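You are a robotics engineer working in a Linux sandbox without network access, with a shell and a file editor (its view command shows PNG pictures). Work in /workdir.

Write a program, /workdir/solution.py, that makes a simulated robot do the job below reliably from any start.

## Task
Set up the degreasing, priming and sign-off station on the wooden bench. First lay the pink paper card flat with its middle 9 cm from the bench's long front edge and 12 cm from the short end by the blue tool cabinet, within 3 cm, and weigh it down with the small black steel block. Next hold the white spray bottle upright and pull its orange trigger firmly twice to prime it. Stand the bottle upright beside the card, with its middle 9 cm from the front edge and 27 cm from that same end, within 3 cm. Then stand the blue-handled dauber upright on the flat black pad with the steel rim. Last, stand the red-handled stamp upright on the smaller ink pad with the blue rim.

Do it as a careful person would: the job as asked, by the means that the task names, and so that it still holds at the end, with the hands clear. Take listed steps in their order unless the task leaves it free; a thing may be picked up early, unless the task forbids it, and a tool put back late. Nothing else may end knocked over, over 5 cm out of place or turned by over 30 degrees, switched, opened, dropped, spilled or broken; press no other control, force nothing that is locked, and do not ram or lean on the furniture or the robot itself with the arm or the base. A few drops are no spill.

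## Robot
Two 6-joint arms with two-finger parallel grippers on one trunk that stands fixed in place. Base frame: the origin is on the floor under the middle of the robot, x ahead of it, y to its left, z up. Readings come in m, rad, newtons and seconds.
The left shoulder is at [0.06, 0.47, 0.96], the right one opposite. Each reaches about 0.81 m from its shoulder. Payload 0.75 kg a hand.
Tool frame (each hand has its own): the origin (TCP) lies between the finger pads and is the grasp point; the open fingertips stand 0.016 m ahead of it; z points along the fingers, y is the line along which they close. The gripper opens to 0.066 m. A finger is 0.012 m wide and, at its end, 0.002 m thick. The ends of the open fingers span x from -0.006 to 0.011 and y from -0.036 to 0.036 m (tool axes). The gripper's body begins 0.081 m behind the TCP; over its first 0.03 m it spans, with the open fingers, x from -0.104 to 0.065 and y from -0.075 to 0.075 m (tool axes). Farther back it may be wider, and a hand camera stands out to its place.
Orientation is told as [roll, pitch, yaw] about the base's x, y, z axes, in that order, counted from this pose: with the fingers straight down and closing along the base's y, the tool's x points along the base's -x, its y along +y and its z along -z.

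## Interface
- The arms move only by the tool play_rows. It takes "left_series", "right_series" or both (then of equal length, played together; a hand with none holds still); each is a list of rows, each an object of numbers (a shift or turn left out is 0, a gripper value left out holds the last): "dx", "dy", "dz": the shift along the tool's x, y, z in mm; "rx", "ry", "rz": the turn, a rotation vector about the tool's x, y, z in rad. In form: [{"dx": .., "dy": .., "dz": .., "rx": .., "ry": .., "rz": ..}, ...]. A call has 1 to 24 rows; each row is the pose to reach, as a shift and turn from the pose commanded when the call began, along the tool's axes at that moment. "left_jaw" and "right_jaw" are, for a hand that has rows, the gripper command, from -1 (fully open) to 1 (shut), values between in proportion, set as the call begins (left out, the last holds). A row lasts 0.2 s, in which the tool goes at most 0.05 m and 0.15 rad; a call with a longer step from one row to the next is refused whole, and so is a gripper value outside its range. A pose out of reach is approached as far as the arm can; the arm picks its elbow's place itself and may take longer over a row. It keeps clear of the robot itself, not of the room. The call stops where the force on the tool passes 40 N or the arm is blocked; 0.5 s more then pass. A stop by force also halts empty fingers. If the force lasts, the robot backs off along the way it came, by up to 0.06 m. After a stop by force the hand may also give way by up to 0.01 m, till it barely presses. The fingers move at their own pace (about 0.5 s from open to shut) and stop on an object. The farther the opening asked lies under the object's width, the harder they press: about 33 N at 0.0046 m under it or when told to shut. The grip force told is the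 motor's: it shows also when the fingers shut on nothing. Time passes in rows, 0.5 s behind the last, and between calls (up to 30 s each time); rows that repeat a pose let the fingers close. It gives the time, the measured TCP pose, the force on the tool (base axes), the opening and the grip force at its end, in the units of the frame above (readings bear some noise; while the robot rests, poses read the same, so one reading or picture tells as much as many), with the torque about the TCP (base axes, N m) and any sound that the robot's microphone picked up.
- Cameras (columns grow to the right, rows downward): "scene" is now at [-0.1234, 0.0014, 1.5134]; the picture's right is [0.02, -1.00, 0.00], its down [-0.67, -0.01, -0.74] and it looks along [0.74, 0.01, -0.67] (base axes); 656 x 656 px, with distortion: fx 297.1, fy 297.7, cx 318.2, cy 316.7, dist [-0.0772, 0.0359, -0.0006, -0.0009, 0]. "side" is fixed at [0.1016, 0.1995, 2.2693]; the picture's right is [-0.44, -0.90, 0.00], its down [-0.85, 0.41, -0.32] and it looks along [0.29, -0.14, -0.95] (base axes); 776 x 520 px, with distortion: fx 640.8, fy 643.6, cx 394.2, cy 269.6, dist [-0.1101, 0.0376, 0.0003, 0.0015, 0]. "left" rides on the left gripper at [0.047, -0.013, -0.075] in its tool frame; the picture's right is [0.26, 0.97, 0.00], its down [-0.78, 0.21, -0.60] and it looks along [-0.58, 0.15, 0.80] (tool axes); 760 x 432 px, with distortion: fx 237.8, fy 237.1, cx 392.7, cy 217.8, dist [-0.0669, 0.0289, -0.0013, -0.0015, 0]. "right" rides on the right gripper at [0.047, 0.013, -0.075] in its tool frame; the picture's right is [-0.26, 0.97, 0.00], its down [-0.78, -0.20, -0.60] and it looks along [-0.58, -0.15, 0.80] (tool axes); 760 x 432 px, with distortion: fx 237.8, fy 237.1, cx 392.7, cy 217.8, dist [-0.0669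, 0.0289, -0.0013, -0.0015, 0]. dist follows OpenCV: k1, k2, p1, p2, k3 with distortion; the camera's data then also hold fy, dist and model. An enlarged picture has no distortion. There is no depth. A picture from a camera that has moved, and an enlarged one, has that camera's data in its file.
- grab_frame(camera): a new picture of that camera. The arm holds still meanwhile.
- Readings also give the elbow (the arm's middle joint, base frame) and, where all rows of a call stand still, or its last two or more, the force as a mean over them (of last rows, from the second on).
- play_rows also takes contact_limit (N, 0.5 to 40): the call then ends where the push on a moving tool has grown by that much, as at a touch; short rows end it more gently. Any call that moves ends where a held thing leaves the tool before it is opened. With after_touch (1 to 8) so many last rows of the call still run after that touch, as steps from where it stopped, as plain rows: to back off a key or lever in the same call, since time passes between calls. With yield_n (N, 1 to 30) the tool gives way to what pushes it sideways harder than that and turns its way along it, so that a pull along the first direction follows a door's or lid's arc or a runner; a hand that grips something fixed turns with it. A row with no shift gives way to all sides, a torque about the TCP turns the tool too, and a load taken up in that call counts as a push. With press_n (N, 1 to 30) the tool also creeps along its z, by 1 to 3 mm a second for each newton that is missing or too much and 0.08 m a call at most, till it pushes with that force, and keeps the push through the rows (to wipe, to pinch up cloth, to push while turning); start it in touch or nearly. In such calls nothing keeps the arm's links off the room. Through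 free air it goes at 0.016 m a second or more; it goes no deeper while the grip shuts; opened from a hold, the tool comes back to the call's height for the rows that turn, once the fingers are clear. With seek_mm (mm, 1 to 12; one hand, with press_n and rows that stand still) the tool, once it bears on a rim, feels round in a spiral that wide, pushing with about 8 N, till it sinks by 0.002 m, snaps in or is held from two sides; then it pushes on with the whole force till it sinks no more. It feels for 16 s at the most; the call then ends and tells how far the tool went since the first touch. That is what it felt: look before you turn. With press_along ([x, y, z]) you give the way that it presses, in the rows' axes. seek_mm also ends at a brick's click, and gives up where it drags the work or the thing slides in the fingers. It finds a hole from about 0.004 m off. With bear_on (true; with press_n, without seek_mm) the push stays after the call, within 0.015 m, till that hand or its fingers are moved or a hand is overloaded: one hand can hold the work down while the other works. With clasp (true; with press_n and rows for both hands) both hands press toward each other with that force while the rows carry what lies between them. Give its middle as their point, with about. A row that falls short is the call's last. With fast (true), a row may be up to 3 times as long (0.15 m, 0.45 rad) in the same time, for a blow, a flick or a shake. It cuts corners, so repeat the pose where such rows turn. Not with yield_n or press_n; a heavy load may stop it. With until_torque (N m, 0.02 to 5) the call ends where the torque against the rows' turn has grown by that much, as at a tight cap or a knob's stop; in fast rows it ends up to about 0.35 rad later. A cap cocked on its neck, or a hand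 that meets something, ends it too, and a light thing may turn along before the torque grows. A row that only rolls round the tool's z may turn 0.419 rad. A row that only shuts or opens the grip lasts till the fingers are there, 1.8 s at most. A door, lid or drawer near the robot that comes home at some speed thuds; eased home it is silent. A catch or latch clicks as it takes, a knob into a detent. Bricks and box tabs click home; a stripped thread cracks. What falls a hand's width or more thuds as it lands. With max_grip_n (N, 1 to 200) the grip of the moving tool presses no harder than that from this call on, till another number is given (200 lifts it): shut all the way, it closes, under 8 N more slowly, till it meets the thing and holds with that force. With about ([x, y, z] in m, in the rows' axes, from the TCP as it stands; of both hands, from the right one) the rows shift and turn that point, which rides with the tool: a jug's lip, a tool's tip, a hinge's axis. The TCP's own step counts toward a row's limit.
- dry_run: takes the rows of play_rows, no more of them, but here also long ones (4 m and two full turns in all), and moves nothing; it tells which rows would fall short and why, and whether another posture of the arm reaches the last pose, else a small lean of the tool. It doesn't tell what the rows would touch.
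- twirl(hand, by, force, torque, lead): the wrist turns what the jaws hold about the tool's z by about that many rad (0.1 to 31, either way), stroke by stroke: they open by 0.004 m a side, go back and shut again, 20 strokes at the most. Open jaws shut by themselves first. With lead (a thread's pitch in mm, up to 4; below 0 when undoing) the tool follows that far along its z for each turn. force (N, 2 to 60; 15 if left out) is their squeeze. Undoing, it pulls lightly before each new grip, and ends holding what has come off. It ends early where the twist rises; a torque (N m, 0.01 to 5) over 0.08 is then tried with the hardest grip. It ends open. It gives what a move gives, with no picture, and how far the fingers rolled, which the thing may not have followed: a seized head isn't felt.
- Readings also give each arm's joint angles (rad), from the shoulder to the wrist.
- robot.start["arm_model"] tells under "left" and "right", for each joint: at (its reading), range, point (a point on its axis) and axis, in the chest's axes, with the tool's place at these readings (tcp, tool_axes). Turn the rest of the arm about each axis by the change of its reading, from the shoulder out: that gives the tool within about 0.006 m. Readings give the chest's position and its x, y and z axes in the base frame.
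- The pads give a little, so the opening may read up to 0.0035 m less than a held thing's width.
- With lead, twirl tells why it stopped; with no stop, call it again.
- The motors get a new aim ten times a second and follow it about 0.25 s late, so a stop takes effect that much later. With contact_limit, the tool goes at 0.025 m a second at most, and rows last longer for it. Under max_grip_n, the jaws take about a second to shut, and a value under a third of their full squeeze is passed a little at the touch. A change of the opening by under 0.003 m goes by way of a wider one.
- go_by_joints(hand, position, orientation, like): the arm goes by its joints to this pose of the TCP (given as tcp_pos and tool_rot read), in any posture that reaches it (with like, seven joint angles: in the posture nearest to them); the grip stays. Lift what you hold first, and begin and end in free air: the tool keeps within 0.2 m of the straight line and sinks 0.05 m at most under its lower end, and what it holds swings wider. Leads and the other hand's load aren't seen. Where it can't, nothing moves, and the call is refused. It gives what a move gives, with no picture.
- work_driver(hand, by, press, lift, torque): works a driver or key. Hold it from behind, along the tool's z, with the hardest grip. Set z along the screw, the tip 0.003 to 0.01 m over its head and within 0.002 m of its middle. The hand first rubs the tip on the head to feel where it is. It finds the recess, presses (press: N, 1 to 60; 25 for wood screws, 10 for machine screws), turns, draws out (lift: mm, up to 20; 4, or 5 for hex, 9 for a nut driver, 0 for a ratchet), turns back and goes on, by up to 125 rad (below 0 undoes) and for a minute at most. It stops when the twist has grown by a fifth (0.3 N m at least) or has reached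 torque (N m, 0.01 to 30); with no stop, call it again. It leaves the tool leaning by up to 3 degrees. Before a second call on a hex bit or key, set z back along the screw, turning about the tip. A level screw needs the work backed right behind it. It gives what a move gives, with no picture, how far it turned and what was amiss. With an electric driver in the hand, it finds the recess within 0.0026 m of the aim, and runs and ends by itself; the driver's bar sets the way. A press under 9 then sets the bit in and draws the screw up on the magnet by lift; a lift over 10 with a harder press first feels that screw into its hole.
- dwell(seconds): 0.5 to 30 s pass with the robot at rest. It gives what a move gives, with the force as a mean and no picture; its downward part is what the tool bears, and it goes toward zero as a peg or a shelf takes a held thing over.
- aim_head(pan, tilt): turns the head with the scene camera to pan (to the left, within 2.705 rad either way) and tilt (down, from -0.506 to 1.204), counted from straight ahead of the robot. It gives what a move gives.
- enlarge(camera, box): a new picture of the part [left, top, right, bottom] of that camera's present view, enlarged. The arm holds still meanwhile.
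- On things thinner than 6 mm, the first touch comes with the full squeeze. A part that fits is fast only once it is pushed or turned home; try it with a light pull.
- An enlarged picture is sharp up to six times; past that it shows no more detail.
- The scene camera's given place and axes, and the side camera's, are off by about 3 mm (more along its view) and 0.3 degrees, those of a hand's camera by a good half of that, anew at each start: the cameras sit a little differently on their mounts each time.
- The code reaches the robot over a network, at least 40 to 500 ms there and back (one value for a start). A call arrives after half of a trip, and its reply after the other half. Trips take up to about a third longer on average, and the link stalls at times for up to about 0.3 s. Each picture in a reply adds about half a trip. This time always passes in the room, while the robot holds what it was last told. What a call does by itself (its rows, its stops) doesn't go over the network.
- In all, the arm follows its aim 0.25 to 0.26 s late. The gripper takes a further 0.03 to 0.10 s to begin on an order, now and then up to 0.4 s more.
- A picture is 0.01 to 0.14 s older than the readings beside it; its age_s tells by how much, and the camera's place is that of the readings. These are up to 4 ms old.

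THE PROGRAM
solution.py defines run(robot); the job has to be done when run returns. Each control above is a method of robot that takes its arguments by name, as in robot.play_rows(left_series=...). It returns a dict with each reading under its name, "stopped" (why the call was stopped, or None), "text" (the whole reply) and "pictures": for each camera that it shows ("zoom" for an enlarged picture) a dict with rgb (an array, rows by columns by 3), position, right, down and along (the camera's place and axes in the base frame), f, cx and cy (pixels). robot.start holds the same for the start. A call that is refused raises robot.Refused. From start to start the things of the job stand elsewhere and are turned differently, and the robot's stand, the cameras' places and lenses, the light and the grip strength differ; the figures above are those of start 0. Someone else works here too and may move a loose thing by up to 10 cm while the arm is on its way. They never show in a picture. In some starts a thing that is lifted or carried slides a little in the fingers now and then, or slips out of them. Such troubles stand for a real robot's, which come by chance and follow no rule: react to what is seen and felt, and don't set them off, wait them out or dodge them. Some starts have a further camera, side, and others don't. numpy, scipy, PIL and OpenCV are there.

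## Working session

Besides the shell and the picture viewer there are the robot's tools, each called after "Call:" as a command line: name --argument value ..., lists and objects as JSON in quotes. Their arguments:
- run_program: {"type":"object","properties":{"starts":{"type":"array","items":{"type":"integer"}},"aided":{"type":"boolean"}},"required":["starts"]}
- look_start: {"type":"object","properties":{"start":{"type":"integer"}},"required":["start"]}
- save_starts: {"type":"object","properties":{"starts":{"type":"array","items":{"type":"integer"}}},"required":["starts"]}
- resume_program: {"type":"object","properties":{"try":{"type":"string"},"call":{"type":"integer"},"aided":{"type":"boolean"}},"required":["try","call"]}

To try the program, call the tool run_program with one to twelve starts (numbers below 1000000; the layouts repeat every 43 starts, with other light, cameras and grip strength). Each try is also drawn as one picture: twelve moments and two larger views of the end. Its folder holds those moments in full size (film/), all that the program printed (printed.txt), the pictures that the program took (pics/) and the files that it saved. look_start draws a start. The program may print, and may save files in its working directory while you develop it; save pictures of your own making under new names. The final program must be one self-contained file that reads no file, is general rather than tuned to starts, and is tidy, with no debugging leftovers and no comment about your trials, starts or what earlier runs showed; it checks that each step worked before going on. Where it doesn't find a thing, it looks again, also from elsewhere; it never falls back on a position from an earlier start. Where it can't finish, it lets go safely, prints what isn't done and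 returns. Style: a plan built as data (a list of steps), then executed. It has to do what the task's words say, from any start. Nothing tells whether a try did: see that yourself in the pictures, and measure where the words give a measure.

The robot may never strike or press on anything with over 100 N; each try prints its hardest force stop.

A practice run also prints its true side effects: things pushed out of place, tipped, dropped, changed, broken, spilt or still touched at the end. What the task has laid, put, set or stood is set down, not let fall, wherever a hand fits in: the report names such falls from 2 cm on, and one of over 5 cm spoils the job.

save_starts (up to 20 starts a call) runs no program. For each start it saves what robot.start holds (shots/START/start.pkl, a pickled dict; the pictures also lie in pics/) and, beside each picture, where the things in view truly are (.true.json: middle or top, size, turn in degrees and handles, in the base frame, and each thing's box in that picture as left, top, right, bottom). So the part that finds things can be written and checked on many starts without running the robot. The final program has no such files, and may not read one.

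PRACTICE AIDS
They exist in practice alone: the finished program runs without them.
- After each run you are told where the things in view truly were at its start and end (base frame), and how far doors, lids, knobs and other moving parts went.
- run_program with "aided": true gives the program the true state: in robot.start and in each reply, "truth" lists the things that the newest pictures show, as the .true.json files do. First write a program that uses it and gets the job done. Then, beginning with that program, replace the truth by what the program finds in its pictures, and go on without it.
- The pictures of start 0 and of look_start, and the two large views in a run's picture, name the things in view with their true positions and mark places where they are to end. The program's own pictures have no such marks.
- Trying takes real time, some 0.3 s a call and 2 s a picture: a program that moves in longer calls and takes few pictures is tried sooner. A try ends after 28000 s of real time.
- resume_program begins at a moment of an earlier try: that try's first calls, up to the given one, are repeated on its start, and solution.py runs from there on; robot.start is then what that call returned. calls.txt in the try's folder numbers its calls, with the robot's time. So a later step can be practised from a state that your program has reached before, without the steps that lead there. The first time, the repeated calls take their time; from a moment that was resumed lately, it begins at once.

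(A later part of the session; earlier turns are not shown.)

View /workdir/m.png

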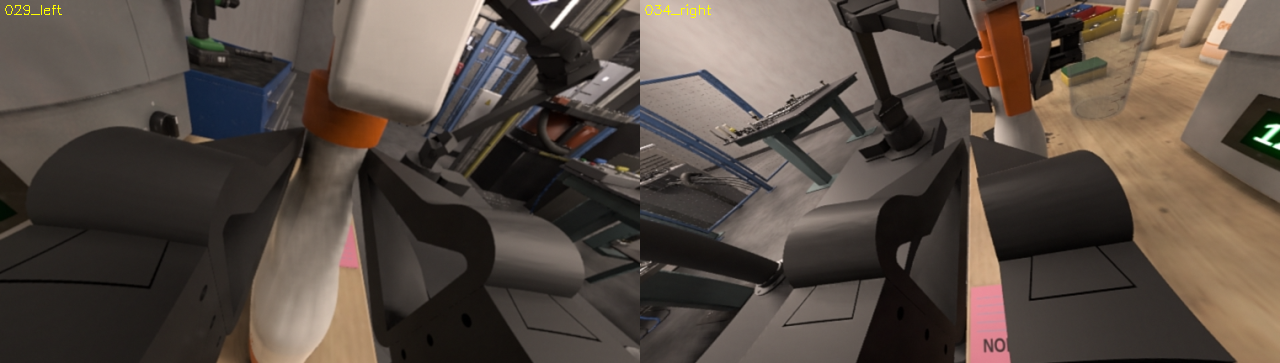

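```bash
cd /workdir; ls; wc -l dev/*.py; cat dev/p0_head.py dev/p1_geom.py
```

```text
dev
m.png
m_scene.png
m_side.png
pics
runs
shots
solution.py
start0
tab.py
tab2.py
   44 dev/base0.py
   58 dev/dbg.py
   29 dev/err1.py
   35 dev/kin0.py
   11 dev/lag.py
   23 dev/lag2.py
   20 dev/lib.py
   14 dev/looks.py
   18 dev/m1.py
   12 dev/mont.py
   22 dev/ov1.py
   26 dev/ov2.py
   19 dev/ov3.py
   36 dev/p0_head.py
   81 dev/p1_geom.py
  226 dev/p2_view.py
  232 dev/p3_things.py
  261 dev/p4_arm.py
  206 dev/p5_room.py
  182 dev/p6_handle.py
   16 dev/reg1.py
   20 dev/reg2.py
   10 dev/t1.py
   29 dev/t2.py
   24 dev/t3.py
    9 dev/t4.py
   13 dev/t5.py
   49 dev/x1.py
   19 dev/x2.py
   39 dev/x3.py
   37 dev/x4.py
 1820 total
"""Sets up the degreasing, priming and sign-off station.

The head camera finds the bench and the things on it and maps the wood grain. Pictures from the hands are
matched against that map, which tells where a hand truly is. Every move is checked against a model of the
room before it is played, and every step of PLAN is checked before the next one begins.
Units are metres, radians and newtons; places are in the base frame unless they are said to be on the bench.
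"""
import copy
import itertools
from dataclasses import dataclass, field

import cv2
import numpy as np
from scipy.spatial.transform import Rotation

UP = np.array([0.0, 0.0, 1.0])
FINGERS_DOWN = np.diag([-1.0, 1.0, -1.0])
BENCH_HEIGHT = 0.9
BENCH_THICKNESS = 0.04
OVEN_FRONT = 0.33

# What the arms keep out of besides the loose things, as x, y and z ranges on the bench.
FURNISHINGS = {
    "bench": ((0.0, 0.7), (0.0, 2.4), (-0.9, 0.0)),
    "oven": ((OVEN_FRONT, 0.75), (0.035, 0.42), (0.0, 0.53)),
    "oven handle": ((0.253, OVEN_FRONT), (0.05, 0.08), (0.195, 0.43)),
    "oven dial": ((0.302, OVEN_FRONT), (0.09, 0.13), (0.05, 0.095)),
    "cabinet": ((0.18, 0.8), (-0.9, -0.17), (-0.9, 0.14)),
    "jug": ((0.238, 0.39), (0.53, 0.65), (0.0, 0.145)),
    "cup": ((0.083, 0.157), (0.873, 0.947), (0.0, 0.1)),
    "back of the bench": ((0.245, 0.7), (0.7, 1.4), (0.0, 0.065)),
    "scale": ((0.05, 0.29), (1.03, 1.23), (0.0, 0.025)),
}
# The robot's own trunk, and the space in front of it in which the work is looked for, in the base frame.
TRUNK = (-0.4, 0.17), (-0.65, 0.65), (0.0, 0.87)
WORK_SPACE = (0.31, 0.75), (-0.5, 0.6), (0.86, 0.92)


# ---------------------------------------------------------------- geometry

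class Trouble(Exception):
    """Something did not work as it should."""


def turn(vector):
    return Rotation.from_rotvec(vector).as_matrix()


def turn_vector(matrix):
    return Rotation.from_matrix(matrix).as_rotvec()


def length(vector):
    return np.linalg.norm(vector, axis=-1)


def unit(vector):
    return vector / np.linalg.norm(vector, axis=-1, keepdims=True)


def ramp(value, low, high):
    return np.clip((value - low) / (high - low), 0.0, 1.0)


@dataclass
class Pose:
    p: np.ndarray
    R: np.ndarray = field(default_factory=lambda: np.eye(3))

    def __mul__(self, other):
        return Pose(self.p + self.R @ other.p, self.R @ other.R)

    def inverse(self):
        return Pose(-self.R.T @ self.p, self.R.T)

    def apply(self, points):
        return np.asarray(points) @ self.R.T + self.p

    def shifted(self, shift):
        return Pose(self.p + shift, self.R)

    def nudged(self, twist):
        """Shifted by twist[:3] and turned about its own origin by twist[3:]."""
        return Pose(self.p + twist[:3], turn(twist[3:]) @ self.R)

    def twist_to(self, other):
        return np.r_[other.p - self.p, turn_vector(other.R @ self.R.T)]

    @property
    def yaw(self):
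        return np.arctan2(self.R[1, 0] - self.R[0, 1], self.R[0, 0] + self.R[1, 1])

    @property
    def lean(self):
        return np.arccos(np.clip(self.R[2, 2], -1, 1))


def upright(place, yaw):
    return Pose(np.array(place, float), turn(UP * yaw))


def corners(xs, ys, zs):
    return np.array(list(itertools.product(xs, ys, zs)), float)


def slab(size_x, size_y, bottom, top, rounding=0.0):
    """Corner points of a box about the z axis, with its upright edges rounded off."""
    x, y = size_x / 2, size_y / 2
    return np.vstack([corners((-x, x), (rounding - y, y - rounding), (bottom, top)),
                      corners((rounding - x, x - rounding), (-y, y), (bottom, top))])


def rings(*levels):
    """Points of a round body, from (height, radius) or (height, radius along x, radius along y)."""
    angle = np.arange(16) * np.pi / 8
    return np.vstack([np.c_[level[1] * np.cos(angle), level[-1] * np.sin(angle), np.full(16, level[0])]
                      for level in levels])
```

```bash
cd /workdir; cat dev/p2_view.py dev/p3_things.py
```

```text
# ---------------------------------------------------------------- pictures

WOOD_TINT = np.array([0.72, 0.62, 0.48], np.float32)


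class View:
    """A picture with its camera. `hidden` marks the pixels that the robot's own fingers cover."""

    def __init__(self, picture):
        self.rgb = picture["rgb"]
        u, _, vt = np.linalg.svd(np.column_stack([picture["right"], picture["down"], picture["along"]]))
        self.pose = Pose(np.array(picture["position"], float), u @ vt)
        self.focal = np.array([picture["f"], picture.get("fy", picture["f"])])
        self.centre = np.array([picture["cx"], picture["cy"]])
        self.dist = np.array(picture.get("dist", np.zeros(5)), float)
        self.hidden = np.zeros(self.rgb.shape[:2], np.uint8)
        self.wood = WOOD_TINT * 230

    def placed(self, pose):
        view = copy.copy(self)
        view.pose = pose
        return view

    def project(self, points):
        local = (np.asarray(points) - self.pose.p) @ self.pose.R
        x, y = np.moveaxis(local[..., :2] / np.maximum(local[..., 2:], 1e-3), -1, 0)
        k1, k2, p1, p2 = self.dist[:4]
        r2 = np.minimum(x * x + y * y, 9.0)
        gain = 1 + k1 * r2 + k2 * r2 * r2
        bent = np.stack([x * gain + 2 * p1 * x * y + p2 * (r2 + 2 * x * x),
                         y * gain + 2 * p2 * x * y + p1 * (r2 + 2 * y * y)], -1)
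        return np.clip(bent * self.focal + self.centre, -2e4, 2e4)

    def on_level(self, pixels, height):
        """The points at this height that are seen at these pixels."""
        matrix = np.array([[self.focal[0], 0, self.centre[0]], [0, self.focal[1], self.centre[1]], [0, 0, 1]])
        flat = cv2.undistortPoints(np.array(pixels, float).reshape(-1, 1, 2), matrix, self.dist)[:, 0]
        rays = np.c_[flat, np.ones(len(flat))] @ self.pose.R.T
        return self.pose.p + rays * (height - self.pose.p[2]) / np.minimum(rays[:, 2:], -1e-3)

    def sample(self, points):
        """Colours at a grid of points, and which of the points are in view."""
        pixels = self.project(points).astype(np.float32)
        colours = cv2.remap(self.rgb, pixels, None, cv2.INTER_LINEAR)
        hidden = cv2.remap(self.hidden, pixels, None, cv2.INTER_NEAREST, borderValue=1)
        return colours.astype(np.float32), hidden == 0

    def balance_on(self, bench):
        """Notes what colour the bench's wood has in this picture."""
        colours, seen = self.sample(level_grid(bench, np.arange(0.005, 0.3, 0.005), np.arange(0.005, 1.0, 0.005)))
        rgb = colours[seen] + 1
        r, g, b = rgb.T
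        woody = rgb[(r > 1.03 * g) & (r < 1.45 * g) & (g > 1.06 * b) & (g < 1.8 * b) & (g > 45)]
        if len(woody) > 30:
            warmth = np.log(woody[:, 0] / woody[:, 2])
            woody = woody[warmth > np.percentile(warmth, 85) - 0.14]
            self.wood = np.median(woody[woody[:, 1] >= np.percentile(woody[:, 1], 30)], axis=0)

    def balanced(self, points):
        """As sample, with the colour cast taken out: the bench's wood becomes WOOD_TINT."""
        colours, seen = self.sample(points)
        return (colours + 4) / (self.wood + 4) * WOOD_TINT, seen

    def covered(self, hulls, margin=3):
        """The same picture with these convex bodies marked as hiding what is behind them."""
        view = copy.copy(self)
        view.hidden = self.hidden.copy()
        for hull in hulls:
            hull = hull[(hull - self.pose.p) @ self.pose.R[:, 2] > 0.003]
            if len(hull):
                outline = cv2.convexHull(self.project(hull).astype(np.int32))
                cv2.fillConvexPoly(view.hidden, outline, 1)
                cv2.polylines(view.hidden, [outline], True, 1, 2 * margin + 1)
        return view


def cue(name, colours):
    """How much each balanced colour looks like the named one, from 0 to 1."""
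    r, g, b = np.moveaxis(colours, -1, 0)
    if name == "wood":
        return (ramp(np.abs(np.log(r / g) - 0.15), 0.2, 0.1) * ramp(np.abs(np.log(g / b) - 0.28), 0.22, 0.13)
                * ramp(g, 0.2, 0.34))
    if name == "pink":
        return ramp(r / g, 1.25, 1.45) * ramp(b / g, 0.9, 1.06) * ramp(b / r, 0.42, 0.55) * ramp(r, 0.2, 0.3)
    if name == "red":
        return ramp(r / g, 1.6, 2.4) * ramp(g / b, 1.7, 1.35) * ramp(b / r, 0.6, 0.45) * ramp(r, 0.12, 0.2)
    if name == "orange":
        return ramp(r / g, 1.35, 1.7) * ramp(g / b, 1.4, 1.9) * ramp(r, 0.12, 0.2)
    if name == "blue":
        return ramp(b / r, 1.25, 1.9) * ramp(b / g, 1.1, 1.35) * ramp(b, 0.12, 0.22)
    if name == "white":
        return ramp(r / b, 1.38, 1.22) * ramp(r / b, 0.7, 0.8) * ramp(g, 0.28, 0.42)
    if name == "dark":
        return ramp(colours.max(-1), 0.48, 0.3) * ramp(b / r, 1.9, 1.4) * ramp(r / g, 1.9, 1.4)
    return np.maximum(cue("dark", colours), ramp(r / b, 1.42, 1.28) * ramp(r / b, 0.6, 0.75))


def level_grid(frame, xs, ys):
    x, y = np.meshgrid(xs, ys, indexing="ij")
    return frame.apply(np.stack([x, y, np.zeros_like(x)], -1))


def fit_line(along, across):
    """Slope and offset of the line that most of the points lie on."""
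    slopes = np.linspace(-0.2, 0.2, 81)
    offsets = np.median(across - slopes[:, None] * along, axis=1)
    misses = np.abs(across - slopes[:, None] * along - offsets[:, None])
    close = misses[np.argmax((misses < 0.003).sum(1))] < 0.003
    if close.mean() < 0.4:
        raise Trouble("the bench's edges are not clear in the picture")
    return np.polyfit(along[close], across[close], 1)


def find_bench(view):
    """The bench's frame: at the right front corner of its top, x away from the robot, y along the front edge."""
    view.balance_on(Pose(np.array([0.4, -0.2, BENCH_HEIGHT])))
    xs, ys = np.arange(0.15, 1.0, 0.002), np.arange(-0.8, 0.7, 0.002)
    colours, seen = view.balanced(level_grid(Pose(UP * BENCH_HEIGHT), xs, ys))
    wood = cv2.morphologyEx(((cue("wood", colours) > 0.4) & seen).astype(np.uint8), cv2.MORPH_OPEN, np.ones((3, 3)))
    count, labels = cv2.connectedComponents(wood)
    areas = np.bincount(labels[xs > 0.4].ravel(), minlength=count)[1:]
    if count < 2 or areas.max() < 10000:
        raise Trouble("the bench is not in view")
    top = labels == 1 + np.argmax(areas)
    columns = np.flatnonzero(top.any(0))[25:375]
    rim = np.c_[xs[top.argmax(0)[columns]] - 0.001, ys[columns], np.full(len(columns), BENCH_HEIGHT)]
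    lower_rim = view.on_level(view.project(rim), BENCH_HEIGHT - BENCH_THICKNESS)
    slope, front = fit_line(lower_rim[:, 1], lower_rim[:, 0])
    rows = np.flatnonzero(top.any(1) & (xs > front + 0.02) & (xs < front + 0.3))
    end_slope, end = fit_line(xs[rows], ys[top.argmax(1)[rows]] - 0.001)
    corner = np.linalg.solve([[1, -slope], [-end_slope, 1]], [front, end])
    return upright([*corner, BENCH_HEIGHT], -np.arctan(slope))


class GrainMap:
    """The bench's wood grain seen from above; a hand's picture is matched against it."""
    CELL = 0.0015
    PATCH = 28
    BORDER = 44

    def __init__(self, bench):
        self.bench = bench
        self.xs = np.arange(-self.BORDER, 220 + self.BORDER) * self.CELL
        self.ys = np.arange(-self.BORDER, 680 + self.BORDER) * self.CELL
        self.points = level_grid(bench, self.xs, self.ys)
        self.inside = np.outer((self.xs > 0.008) & (self.xs < 0.32), (self.ys > 0.008) & (self.ys < 1.02))
        self.grain = np.zeros(self.inside.shape, np.float32)
        self.known = np.zeros(self.inside.shape, np.float32)

    def grain_in(self, view, inside=True):
        colours, seen = view.balanced(self.points)
        offset = self.points - view.pose.p
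        sharp = (offset ** 2).sum(-1) / np.abs(offset[..., 2]) / view.focal[0] < 0.004
        wood = ((cue("wood", colours) > 0.5) & seen & sharp & inside).astype(np.uint8)
        wood = cv2.erode(cv2.morphologyEx(wood, cv2.MORPH_CLOSE, np.ones((3, 3))), np.ones((5, 5))).astype(np.float32)
        shade = np.log(colours.sum(-1)) * wood
        fine, coarse = (cv2.GaussianBlur(shade, (0, 0), s) / (cv2.GaussianBlur(wood, (0, 0), s) + 1e-6)
                        for s in (0.9, 3.5))
        return (np.tanh((fine - coarse) / 0.03) * wood).astype(np.float32), wood

    def add(self, view):
        grain, known = self.grain_in(view, self.inside)
        fresh = known > self.known
        self.grain[fresh], self.known[fresh] = grain[fresh], 1.0

    def likeness(self, view, reach):
        """Middles of the picture's patches, and how well each fits the map at each shift up to `reach` cells."""
        grain, known = self.grain_in(view)
        size, middles, fits = self.PATCH, [], []
        for i, j in itertools.product(*(range(reach, n - size - reach, size * 2 // 3) for n in known.shape)):
            patch = np.s_[i:i + size, j:j + size]
            window = np.s_[i - reach:i + size + reach, j - reach:j + size + reach]
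            if known[patch].mean() < 0.45 or self.known[window].mean() < 0.15:
                continue
            both, mine, theirs = (cv2.matchTemplate(a, b, cv2.TM_CCORR) for a, b in (
                (self.grain[window], grain[patch]), (self.known[window], grain[patch] ** 2),
                (self.grain[window] ** 2, known[patch])))
            fits.append(both / np.sqrt((np.abs(mine) + 6) * (np.abs(theirs) + 6)))
            middles.append(np.average(self.points[patch].reshape(-1, 3), axis=0, weights=known[patch].ravel()))
        return np.array(middles), np.array(fits)

    def shift_rates(self, points, eye, pivot):
        """By how many cells the points move on the map for each part of a twist of the hand about `pivot`."""
        rays = points - eye
        moves = np.concatenate([np.broadcast_to(np.eye(3), (len(points), 3, 3)),
                                np.cross(np.eye(3), (points - pivot)[:, None])], axis=1)
        moves = moves - rays[:, None] * moves[..., 2:] / rays[:, None, 2:]
        return (moves @ self.bench.R)[..., :2].transpose(0, 2, 1) / self.CELL

    def match(self, view, tool):
        """The tool's true pose and its covariance, from a picture taken at about `tool`; None if nothing fits."""
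        mount, first = tool.inverse() * view.pose, tool
        firmness = np.diag(np.repeat([0.012, 0.06], 3) ** -2)
        random = np.random.default_rng(0)
        for reach in (24, 7, 3):
            eye = tool * mount
            middles, fits = self.likeness(view.placed(eye), reach)
            if len(middles) < 6:
                return None
            rates, side = self.shift_rates(middles, eye.p, tool.p), 2 * reach + 1
            peaks = np.array(np.unravel_index(fits.reshape(len(fits), -1).argmax(1), (side, side))).T
            index = np.arange(len(fits))
            heights = fits[index, peaks[:, 0], peaks[:, 1]]
            shifts = peaks - float(reach)
            for axis, step in enumerate(np.eye(2, dtype=int)):
                before, after = (fits[(index, *np.clip(peaks + s * step, 0, side - 1).T)] for s in (-1, 1))
                shifts[:, axis] += 0.5 * (after - before) / (2 * heights - before - after + 1e-6)
            normal, pull = np.einsum("nij,nik->njk", rates, rates), np.einsum("nij,ni->nj", rates, shifts)
            back = firmness @ tool.twist_to(first)
            odds = np.maximum(heights, 0.01) ** 4
            draws = random.choice(len(fits), (800, 3), p=odds / odds.sum())
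            twists = np.linalg.solve(normal[draws].sum(1) + firmness, (pull[draws].sum(1) + back)[..., None])[..., 0]
            cells = np.rint(np.einsum("nij,hj->hni", rates, twists)).astype(int) + reach
            votes = fits[(index, *np.moveaxis(np.clip(cells, 0, side - 1), -1, 0))] * (np.abs(cells - reach) <= reach).all(-1)
            twist = twists[np.argmax((np.maximum(votes, 0) ** 2).sum(1))]
            for slack in (3.0, 1.5, 1.0):
                miss = length(rates @ twist - shifts)
                weights = 4 * ramp(heights, 0.25, 0.7) / (1 + (miss / slack) ** 2) ** 2
                twist = np.linalg.solve(np.tensordot(weights, normal, 1) + firmness, weights @ pull + back)
            tool = tool.nudged(twist)
        agreeing = ((miss < 1.0) & (heights > 0.45)).sum()
        if agreeing < max(6, 0.3 * len(miss)):
            return None
        return tool, 6 * np.linalg.inv(np.tensordot(weights, normal, 1) + firmness)


# ---------------------------------------------------------------- things

PLAIN_COLOURS = ("dark", "drab", "white")


@dataclass(eq=False)
class Thing:
    """A loose thing, described in its own frame, whose origin is the middle of its foot.

    parts: (colour, convex hull), painted in this order.  boxes: (x range, y range, z range) that bound it.
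    mark: (colour, height, width) of the patch by which it is first spotted.
    """
    name: str
    parts: list
    boxes: list
    mark: tuple
    symmetry: float = np.pi
    pose: Pose = None
    first_pose: Pose = None

    def __post_init__(self):
        self.points = np.vstack([hull for _, hull in self.parts])
        self.height = self.points[:, 2].max()
        self.radius = length(self.points[:, :2]).max()
        self.flat = self.height < 0.02
        self.skin = np.vstack([corners(*(np.linspace(low, high, int((high - low) / 0.025) + 2) for low, high in box))
                               for box in self.boxes])

    def hulls(self, pose=None):
        return [(pose or self.pose).apply(hull) for _, hull in self.parts]

    def blocks(self, pose=None):
        return [Block.spanning(pose or self.pose, *box) for box in self.boxes]


@dataclass
class Block:
    """A box that the arms must keep out of."""
    pose: Pose
    half: np.ndarray

    @staticmethod
    def spanning(frame, *ranges):
        return Block(frame * Pose(np.mean(ranges, axis=1)), np.ptp(ranges, axis=1) / 2)

    def distance(self, points):
        beyond = np.abs((points - self.pose.p) @ self.pose.R) - self.half
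        return length(np.maximum(beyond, 0)) + np.minimum(beyond.max(-1), 0)


def centred(size_x, size_y, bottom, top):
    return (-size_x / 2, size_x / 2), (-size_y / 2, size_y / 2), (bottom, top)


def profile(outline, width):
    """A flat part of the bottle, from its outline in x and z."""
    return np.array([(x, y, z) for x, z in outline for y in (-width / 2, width / 2)])


def make_things():
    things = [
        Thing("card", [("pink", slab(0.127, 0.076, 0, 0.001))], [centred(0.127, 0.076, 0, 0.002)],
              ("pink", 0.001, 0.06)),
        Thing("bottle",
              [("white", rings((0, 0.047, 0.024), (0.01, 0.053, 0.029), (0.105, 0.053, 0.029), (0.13, 0.043, 0.026),
                               (0.186, 0.014))),
               ("white", rings((0.186, 0.0135), (0.213, 0.0135))),
               ("orange", profile([(0.030, 0.248), (0.040, 0.248), (0.047, 0.225), (0.040, 0.225)], 0.012)),
               ("orange", profile([(0.040, 0.225), (0.047, 0.225), (0.044, 0.201), (0.038, 0.201)], 0.012)),
               ("orange", rings((0.211, 0.0165), (0.229, 0.0165))),
               ("orange", rings((0.229, 0.011), (0.24, 0.011))),
               ("orange", profile([(0.044, 0.251), (0.058, 0.251), (0.058, 0.267), (0.044, 0.267)], 0.016)),
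               ("white", profile([(-0.042, 0.23), (-0.035, 0.262), (-0.027, 0.269), (0.044, 0.27), (0.044, 0.248)],
                                 0.026))],
              [centred(0.106, 0.058, 0, 0.13), centred(0.076, 0.048, 0.13, 0.16), centred(0.05, 0.036, 0.16, 0.185),
               centred(0.03, 0.03, 0.185, 0.23), ((0.034, 0.047), (-0.007, 0.007), (0.2, 0.25)),
               ((-0.042, 0.058), (-0.014, 0.014), (0.232, 0.27))],
              ("orange", 0.22, 0.024), symmetry=2 * np.pi),
        Thing("stamp",
              [("drab", slab(0.062, 0.03, 0, 0.022, 0.003)), ("red", rings((0.022, 0.0075), (0.058, 0.0075))),
               ("red", rings((0.055, 0.008), (0.061, 0.013), (0.071, 0.013), (0.077, 0.007)))],
              [centred(0.062, 0.03, 0, 0.023), centred(0.015, 0.015, 0.023, 0.056), centred(0.024, 0.024, 0.056, 0.078)],
              ("red", 0.066, 0.02)),
        Thing("dauber",
              [("drab", slab(0.038, 0.028, 0, 0.011, 0.001)), ("dark", slab(0.042, 0.032, 0.011, 0.02, 0.001)),
               ("blue", rings((0.02, 0.0108), (0.078, 0.0108), (0.083, 0.007)))],
              [centred(0.042, 0.032, 0, 0.022), centred(0.021, 0.021, 0.022, 0.085)], ("blue", 0.07, 0.018)),
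        Thing("ink pad",
              [("blue", slab(0.09, 0.06, 0.001, 0.01, 0.003)), ("dark", slab(0.08, 0.05, 0.012, 0.013))],
              [centred(0.09, 0.06, 0, 0.014)], ("blue", 0.01, 0.09)),
        Thing("primer pad",
              [(None, slab(0.1, 0.08, 0.001, 0.014, 0.003)), ("dark", slab(0.092, 0.072, 0.014, 0.019))],
              [centred(0.1, 0.08, 0, 0.019)], ("dark", 0.018, 0.07)),
        Thing("block",
              [("dark", np.vstack([slab(0.04, 0.03, 0.003, 0.022, 0.003), slab(0.034, 0.024, 0, 0.025)]))],
              [centred(0.04, 0.03, 0, 0.025)], ("dark", 0.014, 0.028)),
    ]
    return {thing.name: thing for thing in things}


class Silhouette:
    """Compares the picture around one place with how a thing would look there."""
    PIXELS = 26000

    def __init__(self, view, thing, pose, bench, others=(), slack=0.02):
        self.thing, self.eye = thing, view.pose.p
        offsets = pose.apply(thing.points) - self.eye
        along = unit(unit(offsets).mean(0))
        right = unit(np.cross(pose.R[:, 2] + [1e-3, 0, 0], along))
        self.axes = np.column_stack([right, np.cross(along, right), along])
        local = offsets @ self.axes
        depth = np.maximum(local[:, 2:], 0.03)
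        self.low = np.clip(((local[:, :2] - slack) / depth).min(0), -1.5, 0)
        span = np.clip(((local[:, :2] + slack) / depth).max(0), 0, 1.5) - self.low
        self.focal = np.sqrt(self.PIXELS / span.prod())
        u, v = np.meshgrid(*(low + np.arange(int(size * self.focal)) / self.focal for low, size in zip(self.low, span)))
        rays = np.stack([u, v, np.ones_like(u)], -1) @ self.axes.T
        self.colours, self.seen = view.balanced(self.eye + rays)
        behind = bench.inverse().apply(self.eye + rays * (bench.p[2] - self.eye[2]) / np.minimum(rays[..., 2:], -1e-3))
        self.on_bench = (behind[..., 0] > 0.002) & (behind[..., 1] > 0.002) & (behind[..., 0] < OVEN_FRONT - 0.005)
        self.nearest = np.full(u.shape, np.inf, np.float32)
        hulls = [hull for other in others if other.height > 0.005 for hull in other.hulls()]
        for hull in sorted(hulls, key=self.range_of, reverse=True):
            self.paint(self.nearest, hull, self.range_of(hull))
        self.cues, self.telling = [], []
        self.gains = np.zeros((len(thing.parts) + 1, *u.shape), np.float32)
        for gain, (colour, hull) in zip(self.gains[1:], thing.parts):
            self.cues.append(cue(colour, self.colours) if colour else np.full(u.shape, 0.5))
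            visible = self.seen & (self.nearest > self.range_of(pose.apply(hull)) + (0.2 if thing.flat else 0.0))
            gain[:] = (2 * self.cues[-1] - 1) * visible
            if colour in PLAIN_COLOURS:
                visible &= self.on_bench & np.isinf(self.nearest)
                gain[:] = 0.5 * np.where(visible, gain, np.minimum(gain, 0))
            self.telling.append(visible)
        self.index = np.arange(u.size)

    def range_of(self, hull):
        return float(length(hull.mean(0) - self.eye))

    def paint(self, image, hull, value):
        local = (hull - self.eye) @ self.axes
        if local[:, 2].min() > 0.005:
            pixels = np.clip((local[:, :2] / local[:, 2:] - self.low) * self.focal, -3e3, 3e3)
            cv2.fillConvexPoly(image, cv2.convexHull((pixels * 16).astype(np.int32)), value, shift=4)

    def labels(self, pose):
        labels = np.zeros(self.seen.shape, np.uint8)
        hulls = self.thing.hulls(pose)
        order = range(len(hulls))
        if not self.thing.flat and (self.eye - pose.p) @ pose.R[:, 2] < 0:
            order = reversed(order)
        for number in order:
            self.paint(labels, hulls[number], number + 1)
        return labels

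    def score(self, pose):
        return self.gains.ravel()[self.labels(pose).ravel() * np.int64(self.index.size) + self.index].sum()

    def climb(self, pose, twists, scales):
        """Tries the twists, in ever smaller steps, for as long as they make the thing fit better."""
        best = self.score(pose)
        moves = [sign * twist for twist in twists for sign in (1, -1)]
        for scale in scales:
            for _ in range(12):
                before = best
                for move in moves:
                    trial = pose.nudged(move * scale)
                    score = self.score(trial)
                    if score > best:
                        best, pose = score, trial
                if best == before:
                    break
        return best, pose

    def sighting(self, pose):
        labels = self.labels(pose)
        samples = {}
        for number, (colour, _) in enumerate(self.thing.parts):
            values = self.cues[number][(labels == number + 1) & self.telling[number]]
            samples[colour] = np.r_[samples.get(colour, []), values]
        area = max((labels > 0).sum(), 1)
        shares = [values.mean() for colour, values in samples.items() if colour and len(values) > 0.04 * area]
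        halo = (cv2.dilate(labels, np.ones((17, 17))) > 0) & (cv2.dilate(labels, np.ones((7, 7))) == 0)
        halo &= self.seen & self.on_bench & np.isinf(self.nearest)
        spill = cue(self.thing.mark[0], self.colours[halo]).mean() if halo.sum() > 20 else 0.0
        return Sighting(pose, min(shares, default=0.0) - spill, sum(map(len, samples.values())) / area)


@dataclass
class Sighting:
    """A pose, how well the thing there explains the picture (1 at best), and what part of it is in view."""
    pose: Pose
    fit: float
    in_view: float


SLIDES = np.array([[1, 0, 0, 0, 0, 0], [0, 1, 0, 0, 0, 0], [0.7, 0.7, 0, 0, 0, 0], [0.7, -0.7, 0, 0, 0, 0],
                   [0, 0, 0, 0, 0, 30]]) * 0.001


def fit_thing(view, thing, guess, bench, others, any_turn=False):
    """Where near the guess the thing best fits the picture."""
    silhouette = Silhouette(view, thing, guess, bench, others)
    turns = np.arange(0, thing.symmetry, np.pi / 4) if any_turn else [0.0]
    starts = [silhouette.climb(guess.nudged(np.r_[0, 0, 0, UP * angle]), SLIDES, (8, 3)) for angle in turns]
    pose = max(starts, key=lambda start: start[0])[1]
    silhouette = Silhouette(view, thing, pose, bench, others, slack=0.012)
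    pose = silhouette.climb(pose, SLIDES, (3, 1.2, 0.5))[1]
    return silhouette.sighting(pose)


def spot(view, thing, bench, others, level, near=None):
    """Places on the bench where the picture shows a patch like the thing's mark, the likeliest first."""
    colour, height, width = thing.mark
    cell = 0.003
    xs, ys = np.arange(-0.03, 0.33, cell), np.arange(-0.01, 0.98, cell)
    points = level_grid(bench.shifted(UP * (level + height)), xs, ys)
    colours, seen = view.covered([hull for other in others for hull in other.hulls()], 2).balanced(points)
    like = cue(colour, colours) * seen
    size = int(width / cell) | 1
    strength = cv2.blur(like, (size, size)) - 0.7 * cv2.blur(like, (2 * size + 1, 2 * size + 1))
    strength[(xs < 0.0) | (xs > 0.32)] = strength[:, ys < 0.005] = 0
    if near is not None:
        strength[length(points[..., :2] - near[:2]) > 0.15] = 0
    places = []
    while len(places) < 4 and strength.max() > 0.04:
        place = points[np.unravel_index(strength.argmax(), strength.shape)]
        places.append(place - UP * height)
        strength[length(points - place) < max(width, 0.03)] = 0
    return places
```

```bash
cd /workdir; cat dev/p4_arm.py
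```

```text
# ---------------------------------------------------------------- arms

OPEN = 0.066
FINGERTIP = np.array([0.003, 0.0, 0.016])
# Cross-sections of a finger: z, x from, x to, thickness.
FINGER_SECTIONS = (0.016, -0.002, 0.008, 0.002), (-0.037, -0.017, 0.028, 0.027), (-0.075, -0.024, 0.034, 0.032)
# Spheres that bound the hand: x, y, z, radius. A finger's y counts from its pad.
FINGER_SPHERES = np.array(
    [(0.003, 0.002, 0.013, 0.003), (0.003, 0.0045, 0.004, 0.005)]
    + [(x, r, z, r) for z, r, xs in ((-0.008, 0.006, (-0.002, 0.009)), (-0.022, 0.008, (-0.005, 0.014)),
                                     (-0.038, 0.011, (-0.007, 0.018)), (-0.058, 0.012, (-0.011, 0.004, 0.02)))
       for x in xs])
HAND_SPHERES = np.array(
    [(x, y, -0.09, 0.022) for x in (-0.012, 0.018) for y in (-0.06, -0.03, 0.0, 0.03, 0.06)]
    + [(0.049, y, -0.083, 0.018) for y in (-0.013, 0.013)]
    + [(-0.088, 0, -0.125, 0.036), (-0.045, 0, -0.12, 0.022)]
    + [(0, 0, -0.125, 0.032), (0, 0, -0.16, 0.035), (0, 0, -0.2, 0.042)])


def finger_spheres(gap):
    one = FINGER_SPHERES + [0, gap / 2, 0, 0]
    return np.vstack([one, one * [1, -1, 1, 1]])


def finger_hulls(gap):
    return [np.vstack([corners((low, high), (side * gap / 2, side * (gap / 2 + thickness)), (z,))
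                       for z, low, high, thickness in FINGER_SECTIONS]) for side in (1, -1)]


def tool_turn(heading, tilt, camera_on_top):
    """The fingers lean `tilt` from straight down toward `heading` and close along a level line."""
    return turn(UP * heading) @ turn([0, -tilt, 0]) @ FINGERS_DOWN @ turn(UP * np.pi * camera_on_top)


def between(start, end, step=0.004):
    """Poses along the straight line from start to end, both included."""
    twist = start.twist_to(end)
    count = int(max(length(twist[:3]), 0.2 * length(twist[3:])) / step) + 2
    return [start.nudged(twist * share) for share in np.linspace(0, 1, count)]


class Link:
    """The robot's controls, and its latest readings."""

    def __init__(self, robot):
        self.robot, self.readings = robot, robot.start

    def call(self, control, **arguments):
        try:
            reply = getattr(self.robot, control)(**arguments)
        except self.robot.Refused as refusal:
            raise Trouble(f"{control} was refused: {refusal}") from refusal
        if "left_tcp_pos" in reply:
            self.readings = reply
        return reply

    def picture(self, camera, box=None):
        if box is None:
            return View(self.call("grab_frame", camera=camera)["pictures"][camera])
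        return View(self.call("enlarge", camera=camera, box=box)["pictures"]["zoom"])


class Arm:
    """One arm. Its joints and poses are the true ones: the readings, put right by what its camera has shown."""
    LOW = np.array([-0.9, -0.75, 0.5, -2.6, 0.22, -2.96])
    HIGH = np.array([1.7, 1.15, 2.4, 2.6, 1.85, 2.96])
    FRICTION_LAG = np.array([3, 14, 8, 5, 4, 4.5]) * 0.001
    GIVE = np.array([0.0, 16, 6, 20, 12, 0.0]) * 0.001
    REST = np.array([-0.3, -0.6, 1.85, 0.0, 1.6, 0.0])

    def __init__(self, link, side):
        self.link, self.side = link, side
        self.mirror = np.diag([1.0, -1.0 if side == "left" else 1.0, 1.0])
        start = link.readings
        model = start["arm_model"][side]
        _, shoulder, _, elbow, _, wrist, _ = np.array(model["point"])
        self.shoulder = shoulder + start["chest position"]
        self.upper, self.fore = length(elbow - shoulder), length(wrist - elbow)
        self.hand = length(model["tcp"] - wrist)
        self.crook = np.arccos(unit(elbow - shoulder) @ unit(wrist - elbow)) - model["at"][3]
        self.mount = self.read_pose().inverse() * View(start["pictures"][side]).pose
        self.error = np.zeros(9)
        self.error_spread = np.diag(np.repeat([0.012, 0.04, 0.006], 3) ** 2)
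        self.command, self.slack = self.joints, np.zeros(6)
        self.last_fix = None
        self.wood = WOOD_TINT * 230
        self.held, self.grip = None, None

    # Kinematics. The left arm is the mirror image of the right one.

    def chain(self, joints):
        """Elbow, wrist and tool places from the shoulder, and the tool's axes, for one or many sets of joints."""
        q = np.atleast_2d(joints)
        forearm = Rotation.from_euler("ZY", np.c_[q[:, 0], q[:, 1] + q[:, 2]])
        elbow = Rotation.from_euler("ZY", np.c_[q[:, 0], q[:, 1] - self.crook]).apply(UP * self.upper)
        wrist = elbow + forearm.apply(UP * self.fore)
        axes = (forearm * Rotation.from_euler("ZYZ", q[:, 3:])).as_matrix()
        tcp = wrist + axes[:, :, 2] * self.hand
        return elbow @ self.mirror, wrist @ self.mirror, tcp @ self.mirror, self.mirror @ axes @ self.mirror

    def bare_pose(self, joints):
        _, _, tcp, axes = self.chain(joints)
        return Pose(self.shoulder + tcp[0], axes[0])

    def bare_joints(self, *poses):
        axes = self.mirror @ np.array([pose.R for pose in poses]) @ self.mirror
        wrist = (np.array([pose.p for pose in poses]) - self.shoulder) @ self.mirror - self.hand * axes[:, :, 2]
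        reach = length(wrist)
        bend = np.arccos(np.clip((reach ** 2 - self.upper ** 2 - self.fore ** 2) / (2 * self.upper * self.fore), -1, 1))
        heading = np.arctan2(wrist[:, 1], wrist[:, 0])
        lean = (np.arccos(wrist[:, 2] / reach)
                - np.arctan2(self.fore * np.sin(bend), self.upper + self.fore * np.cos(bend)))
        w = Rotation.from_euler("ZY", np.c_[heading, lean + bend]).inv().as_matrix() @ axes
        return np.c_[heading, lean + self.crook, bend - self.crook, np.arctan2(w[:, 1, 2], w[:, 0, 2]),
                     np.arccos(np.clip(w[:, 2, 2], -1, 1)), np.arctan2(w[:, 2, 1], -w[:, 2, 0])]

    def pose_at(self, joints):
        return self.bare_pose(joints).shifted(self.error[6:])

    def joints_for(self, poses):
        return self.bare_joints(*(pose.shifted(-self.error[6:]) for pose in poses))

    def rates(self, joints):
        """The tool's twist for a turn of each joint."""
        here = self.bare_pose(joints)
        return np.array([here.twist_to(self.bare_pose(joints + step)) for step in np.eye(6) * 1e-4]).T / 1e-4

    def leeway(self, joints):
        """How far the joints are from the ends of their ranges."""
        read = joints - self.error[:6]
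        return np.minimum(read - self.LOW, self.HIGH - read).min(-1)

    def trace(self, poses, leeway=-0.05):
        """The joints for a chain of poses, or None if the arm cannot follow it."""
        path = self.joints_for(poses)
        smooth = len(path) < 2 or np.abs(np.diff(path, axis=0)).max() < 0.5
        return path if smooth and self.leeway(path).min() > leeway else None

    def spheres(self, joints, extra=np.empty((0, 4))):
        """Middles and radii of spheres about the links, the hand and `extra` ones in the tool's frame."""
        elbow, wrist, tcp, axes = self.chain(joints)
        on_tool = np.vstack([HAND_SPHERES, extra])
        upper = elbow[:, None] * np.linspace(0.4, 0.8, 3)[:, None]
        fore = elbow[:, None] + (wrist - elbow)[:, None] * np.linspace(0, 0.85, 6)[:, None]
        middles = np.concatenate([upper, fore, tcp[:, None] + on_tool[:, :3] @ axes.transpose(0, 2, 1)], axis=1)
        return middles + self.shoulder + self.error[6:], np.r_[np.full(9, 0.048), on_tool[:, 3]]

    # Readings.

    def read_pose(self):
        readings = self.link.readings
        axes = Rotation.from_euler("xyz", readings[f"{self.side}_tool_rot"]).as_matrix() @ FINGERS_DOWN
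        return Pose(np.array(readings[f"{self.side}_tcp_pos"]), axes)

    @property
    def joints(self):
        return self.bare_joints(self.read_pose())[0] + self.error[:6]

    @property
    def pose(self):
        return self.pose_at(self.joints)

    @property
    def gap(self):
        return max(self.link.readings[f"{self.side}_finger_gap"], 0.0)

    @property
    def sag(self):
        """By how much the joints' aims lead them, apart from friction: this is what bears a load."""
        return self.command - self.slack - (self.joints - self.error[:6])

    @property
    def held_pose(self):
        return self.pose * self.grip.inverse()

    @property
    def force(self):
        return np.array(self.link.readings[f"{self.side}_force"])

    def look(self, grain, clutter):
        """A picture from the hand at its true place, or None if the bench's grain cannot be matched in it.

        `clutter` are the hulls of things that may hide the bench.
        """
        view = self.link.picture(self.side)
        read = view.pose * self.mount.inverse()
        view = view.covered([read.apply(hull) for hull in finger_hulls(self.gap)])
        read_joints = self.bare_joints(read)[0]
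        joints = read_joints + self.error[:6]
        expected = self.pose_at(joints)
        view.pose = expected * self.mount
        bare = view.covered(clutter)
        bare.wood = self.wood
        bare.balance_on(grain.bench)
        view.wood = self.wood = bare.wood
        matched = grain.match(bare, expected)
        if matched is None:
            return None
        found, covariance = matched
        travel = np.minimum(np.abs(joints - self.last_fix), 1.0) if self.last_fix is not None else np.zeros(6)
        spread = self.error_spread + np.diag(np.r_[(0.002 + 0.006 * travel) * [1, 1, 1, 2, 2, 2], [0.001] * 3] ** 2)
        rates = np.c_[self.rates(joints), np.eye(6, 3)]
        gain = spread @ rates.T @ np.linalg.inv(rates @ spread @ rates.T + covariance)
        self.error = self.error + gain @ expected.twist_to(found)
        self.error_spread, self.last_fix = spread - gain @ rates @ spread, joints
        return view.placed(self.pose_at(read_joints + self.error[:6]) * self.mount)

    # Moves.

    def play(self, path, speed=0.2, sag=None, **options):
        """Follows a path of joints from where the arm is. Gives the reason if it was stopped, else None.

        The aims lead the joints by their friction and by the present sag, which changes to `sag` if that is given.
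        """
        path = np.vstack([self.joints, path]) - self.error[:6]
        _, _, tcp, axes = self.chain(path)
        turned = Rotation.from_matrix(axes[1:] @ axes[:-1].transpose(0, 2, 1)).magnitude()
        rows_needed = np.max([length(np.diff(tcp, axis=0)) / (0.2 * speed), turned / min(0.12, speed),
                              np.abs(np.diff(path, axis=0)).max(1) / 0.2], axis=0)
        progress = np.r_[0, np.cumsum(rows_needed + 1e-6)]
        count = max(int(progress[-1]) + 1, 2 if sag is None else 6)
        steps = np.array([np.interp(np.linspace(0, progress[-1], count + 1)[1:], progress, joint) for joint in path.T]).T
        for chunk in np.array_split(steps, (count + 23) // 24):
            previous, origin = self.joints - self.error[:6], self.bare_pose(self.command).inverse()
            rows = []
            for step, lead in zip(chunk, np.linspace(self.sag, self.sag if sag is None else sag, len(chunk) + 1)[1:]):
                self.slack = np.clip(self.slack + 6 * (step - previous), -self.FRICTION_LAG, self.FRICTION_LAG)
                self.command, previous = step + lead + self.slack, step
                row = origin * self.bare_pose(self.command)
                rows.append(dict(zip(("dx", "dy", "dz", "rx", "ry", "rz"),
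                                     np.r_[row.p * 1000, turn_vector(row.R)].tolist())))
            reply = self.link.call("play_rows", **{f"{self.side}_series": rows}, **options)
            reason = reply["stopped"] or next((key for key in reply if "out of reach" in key), None)
            if reason:
                self.command, self.slack = self.joints - self.error[:6], np.zeros(6)
                return reason
        return None

    def follow(self, path, speed=0.2, **options):
        reason = self.play(path, speed, **options)
        if reason:
            raise Trouble(f"the {self.side} arm was stopped: {reason}")

    def line_to(self, pose):
        path = self.trace(between(self.pose, pose), leeway=-0.08)
        if path is None:
            raise Trouble(f"the {self.side} arm cannot go straight there")
        return path[1:]

    def move(self, pose, speed=0.06, within=None, **options):
        """Goes straight to the pose and, if `within` is given, corrects until it is that near."""
        self.follow(self.line_to(pose), speed, **options)
        for _ in range(4 if within else 0):
            if length(self.pose.p - pose.p) < within:
                break
            self.follow(self.line_to(pose), speed)

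    def set_gap(self, gap, **options):
        self.link.call("play_rows", **{f"{self.side}_series": [{}], f"{self.side}_jaw": 1 - 2 * gap / OPEN}, **options)
```

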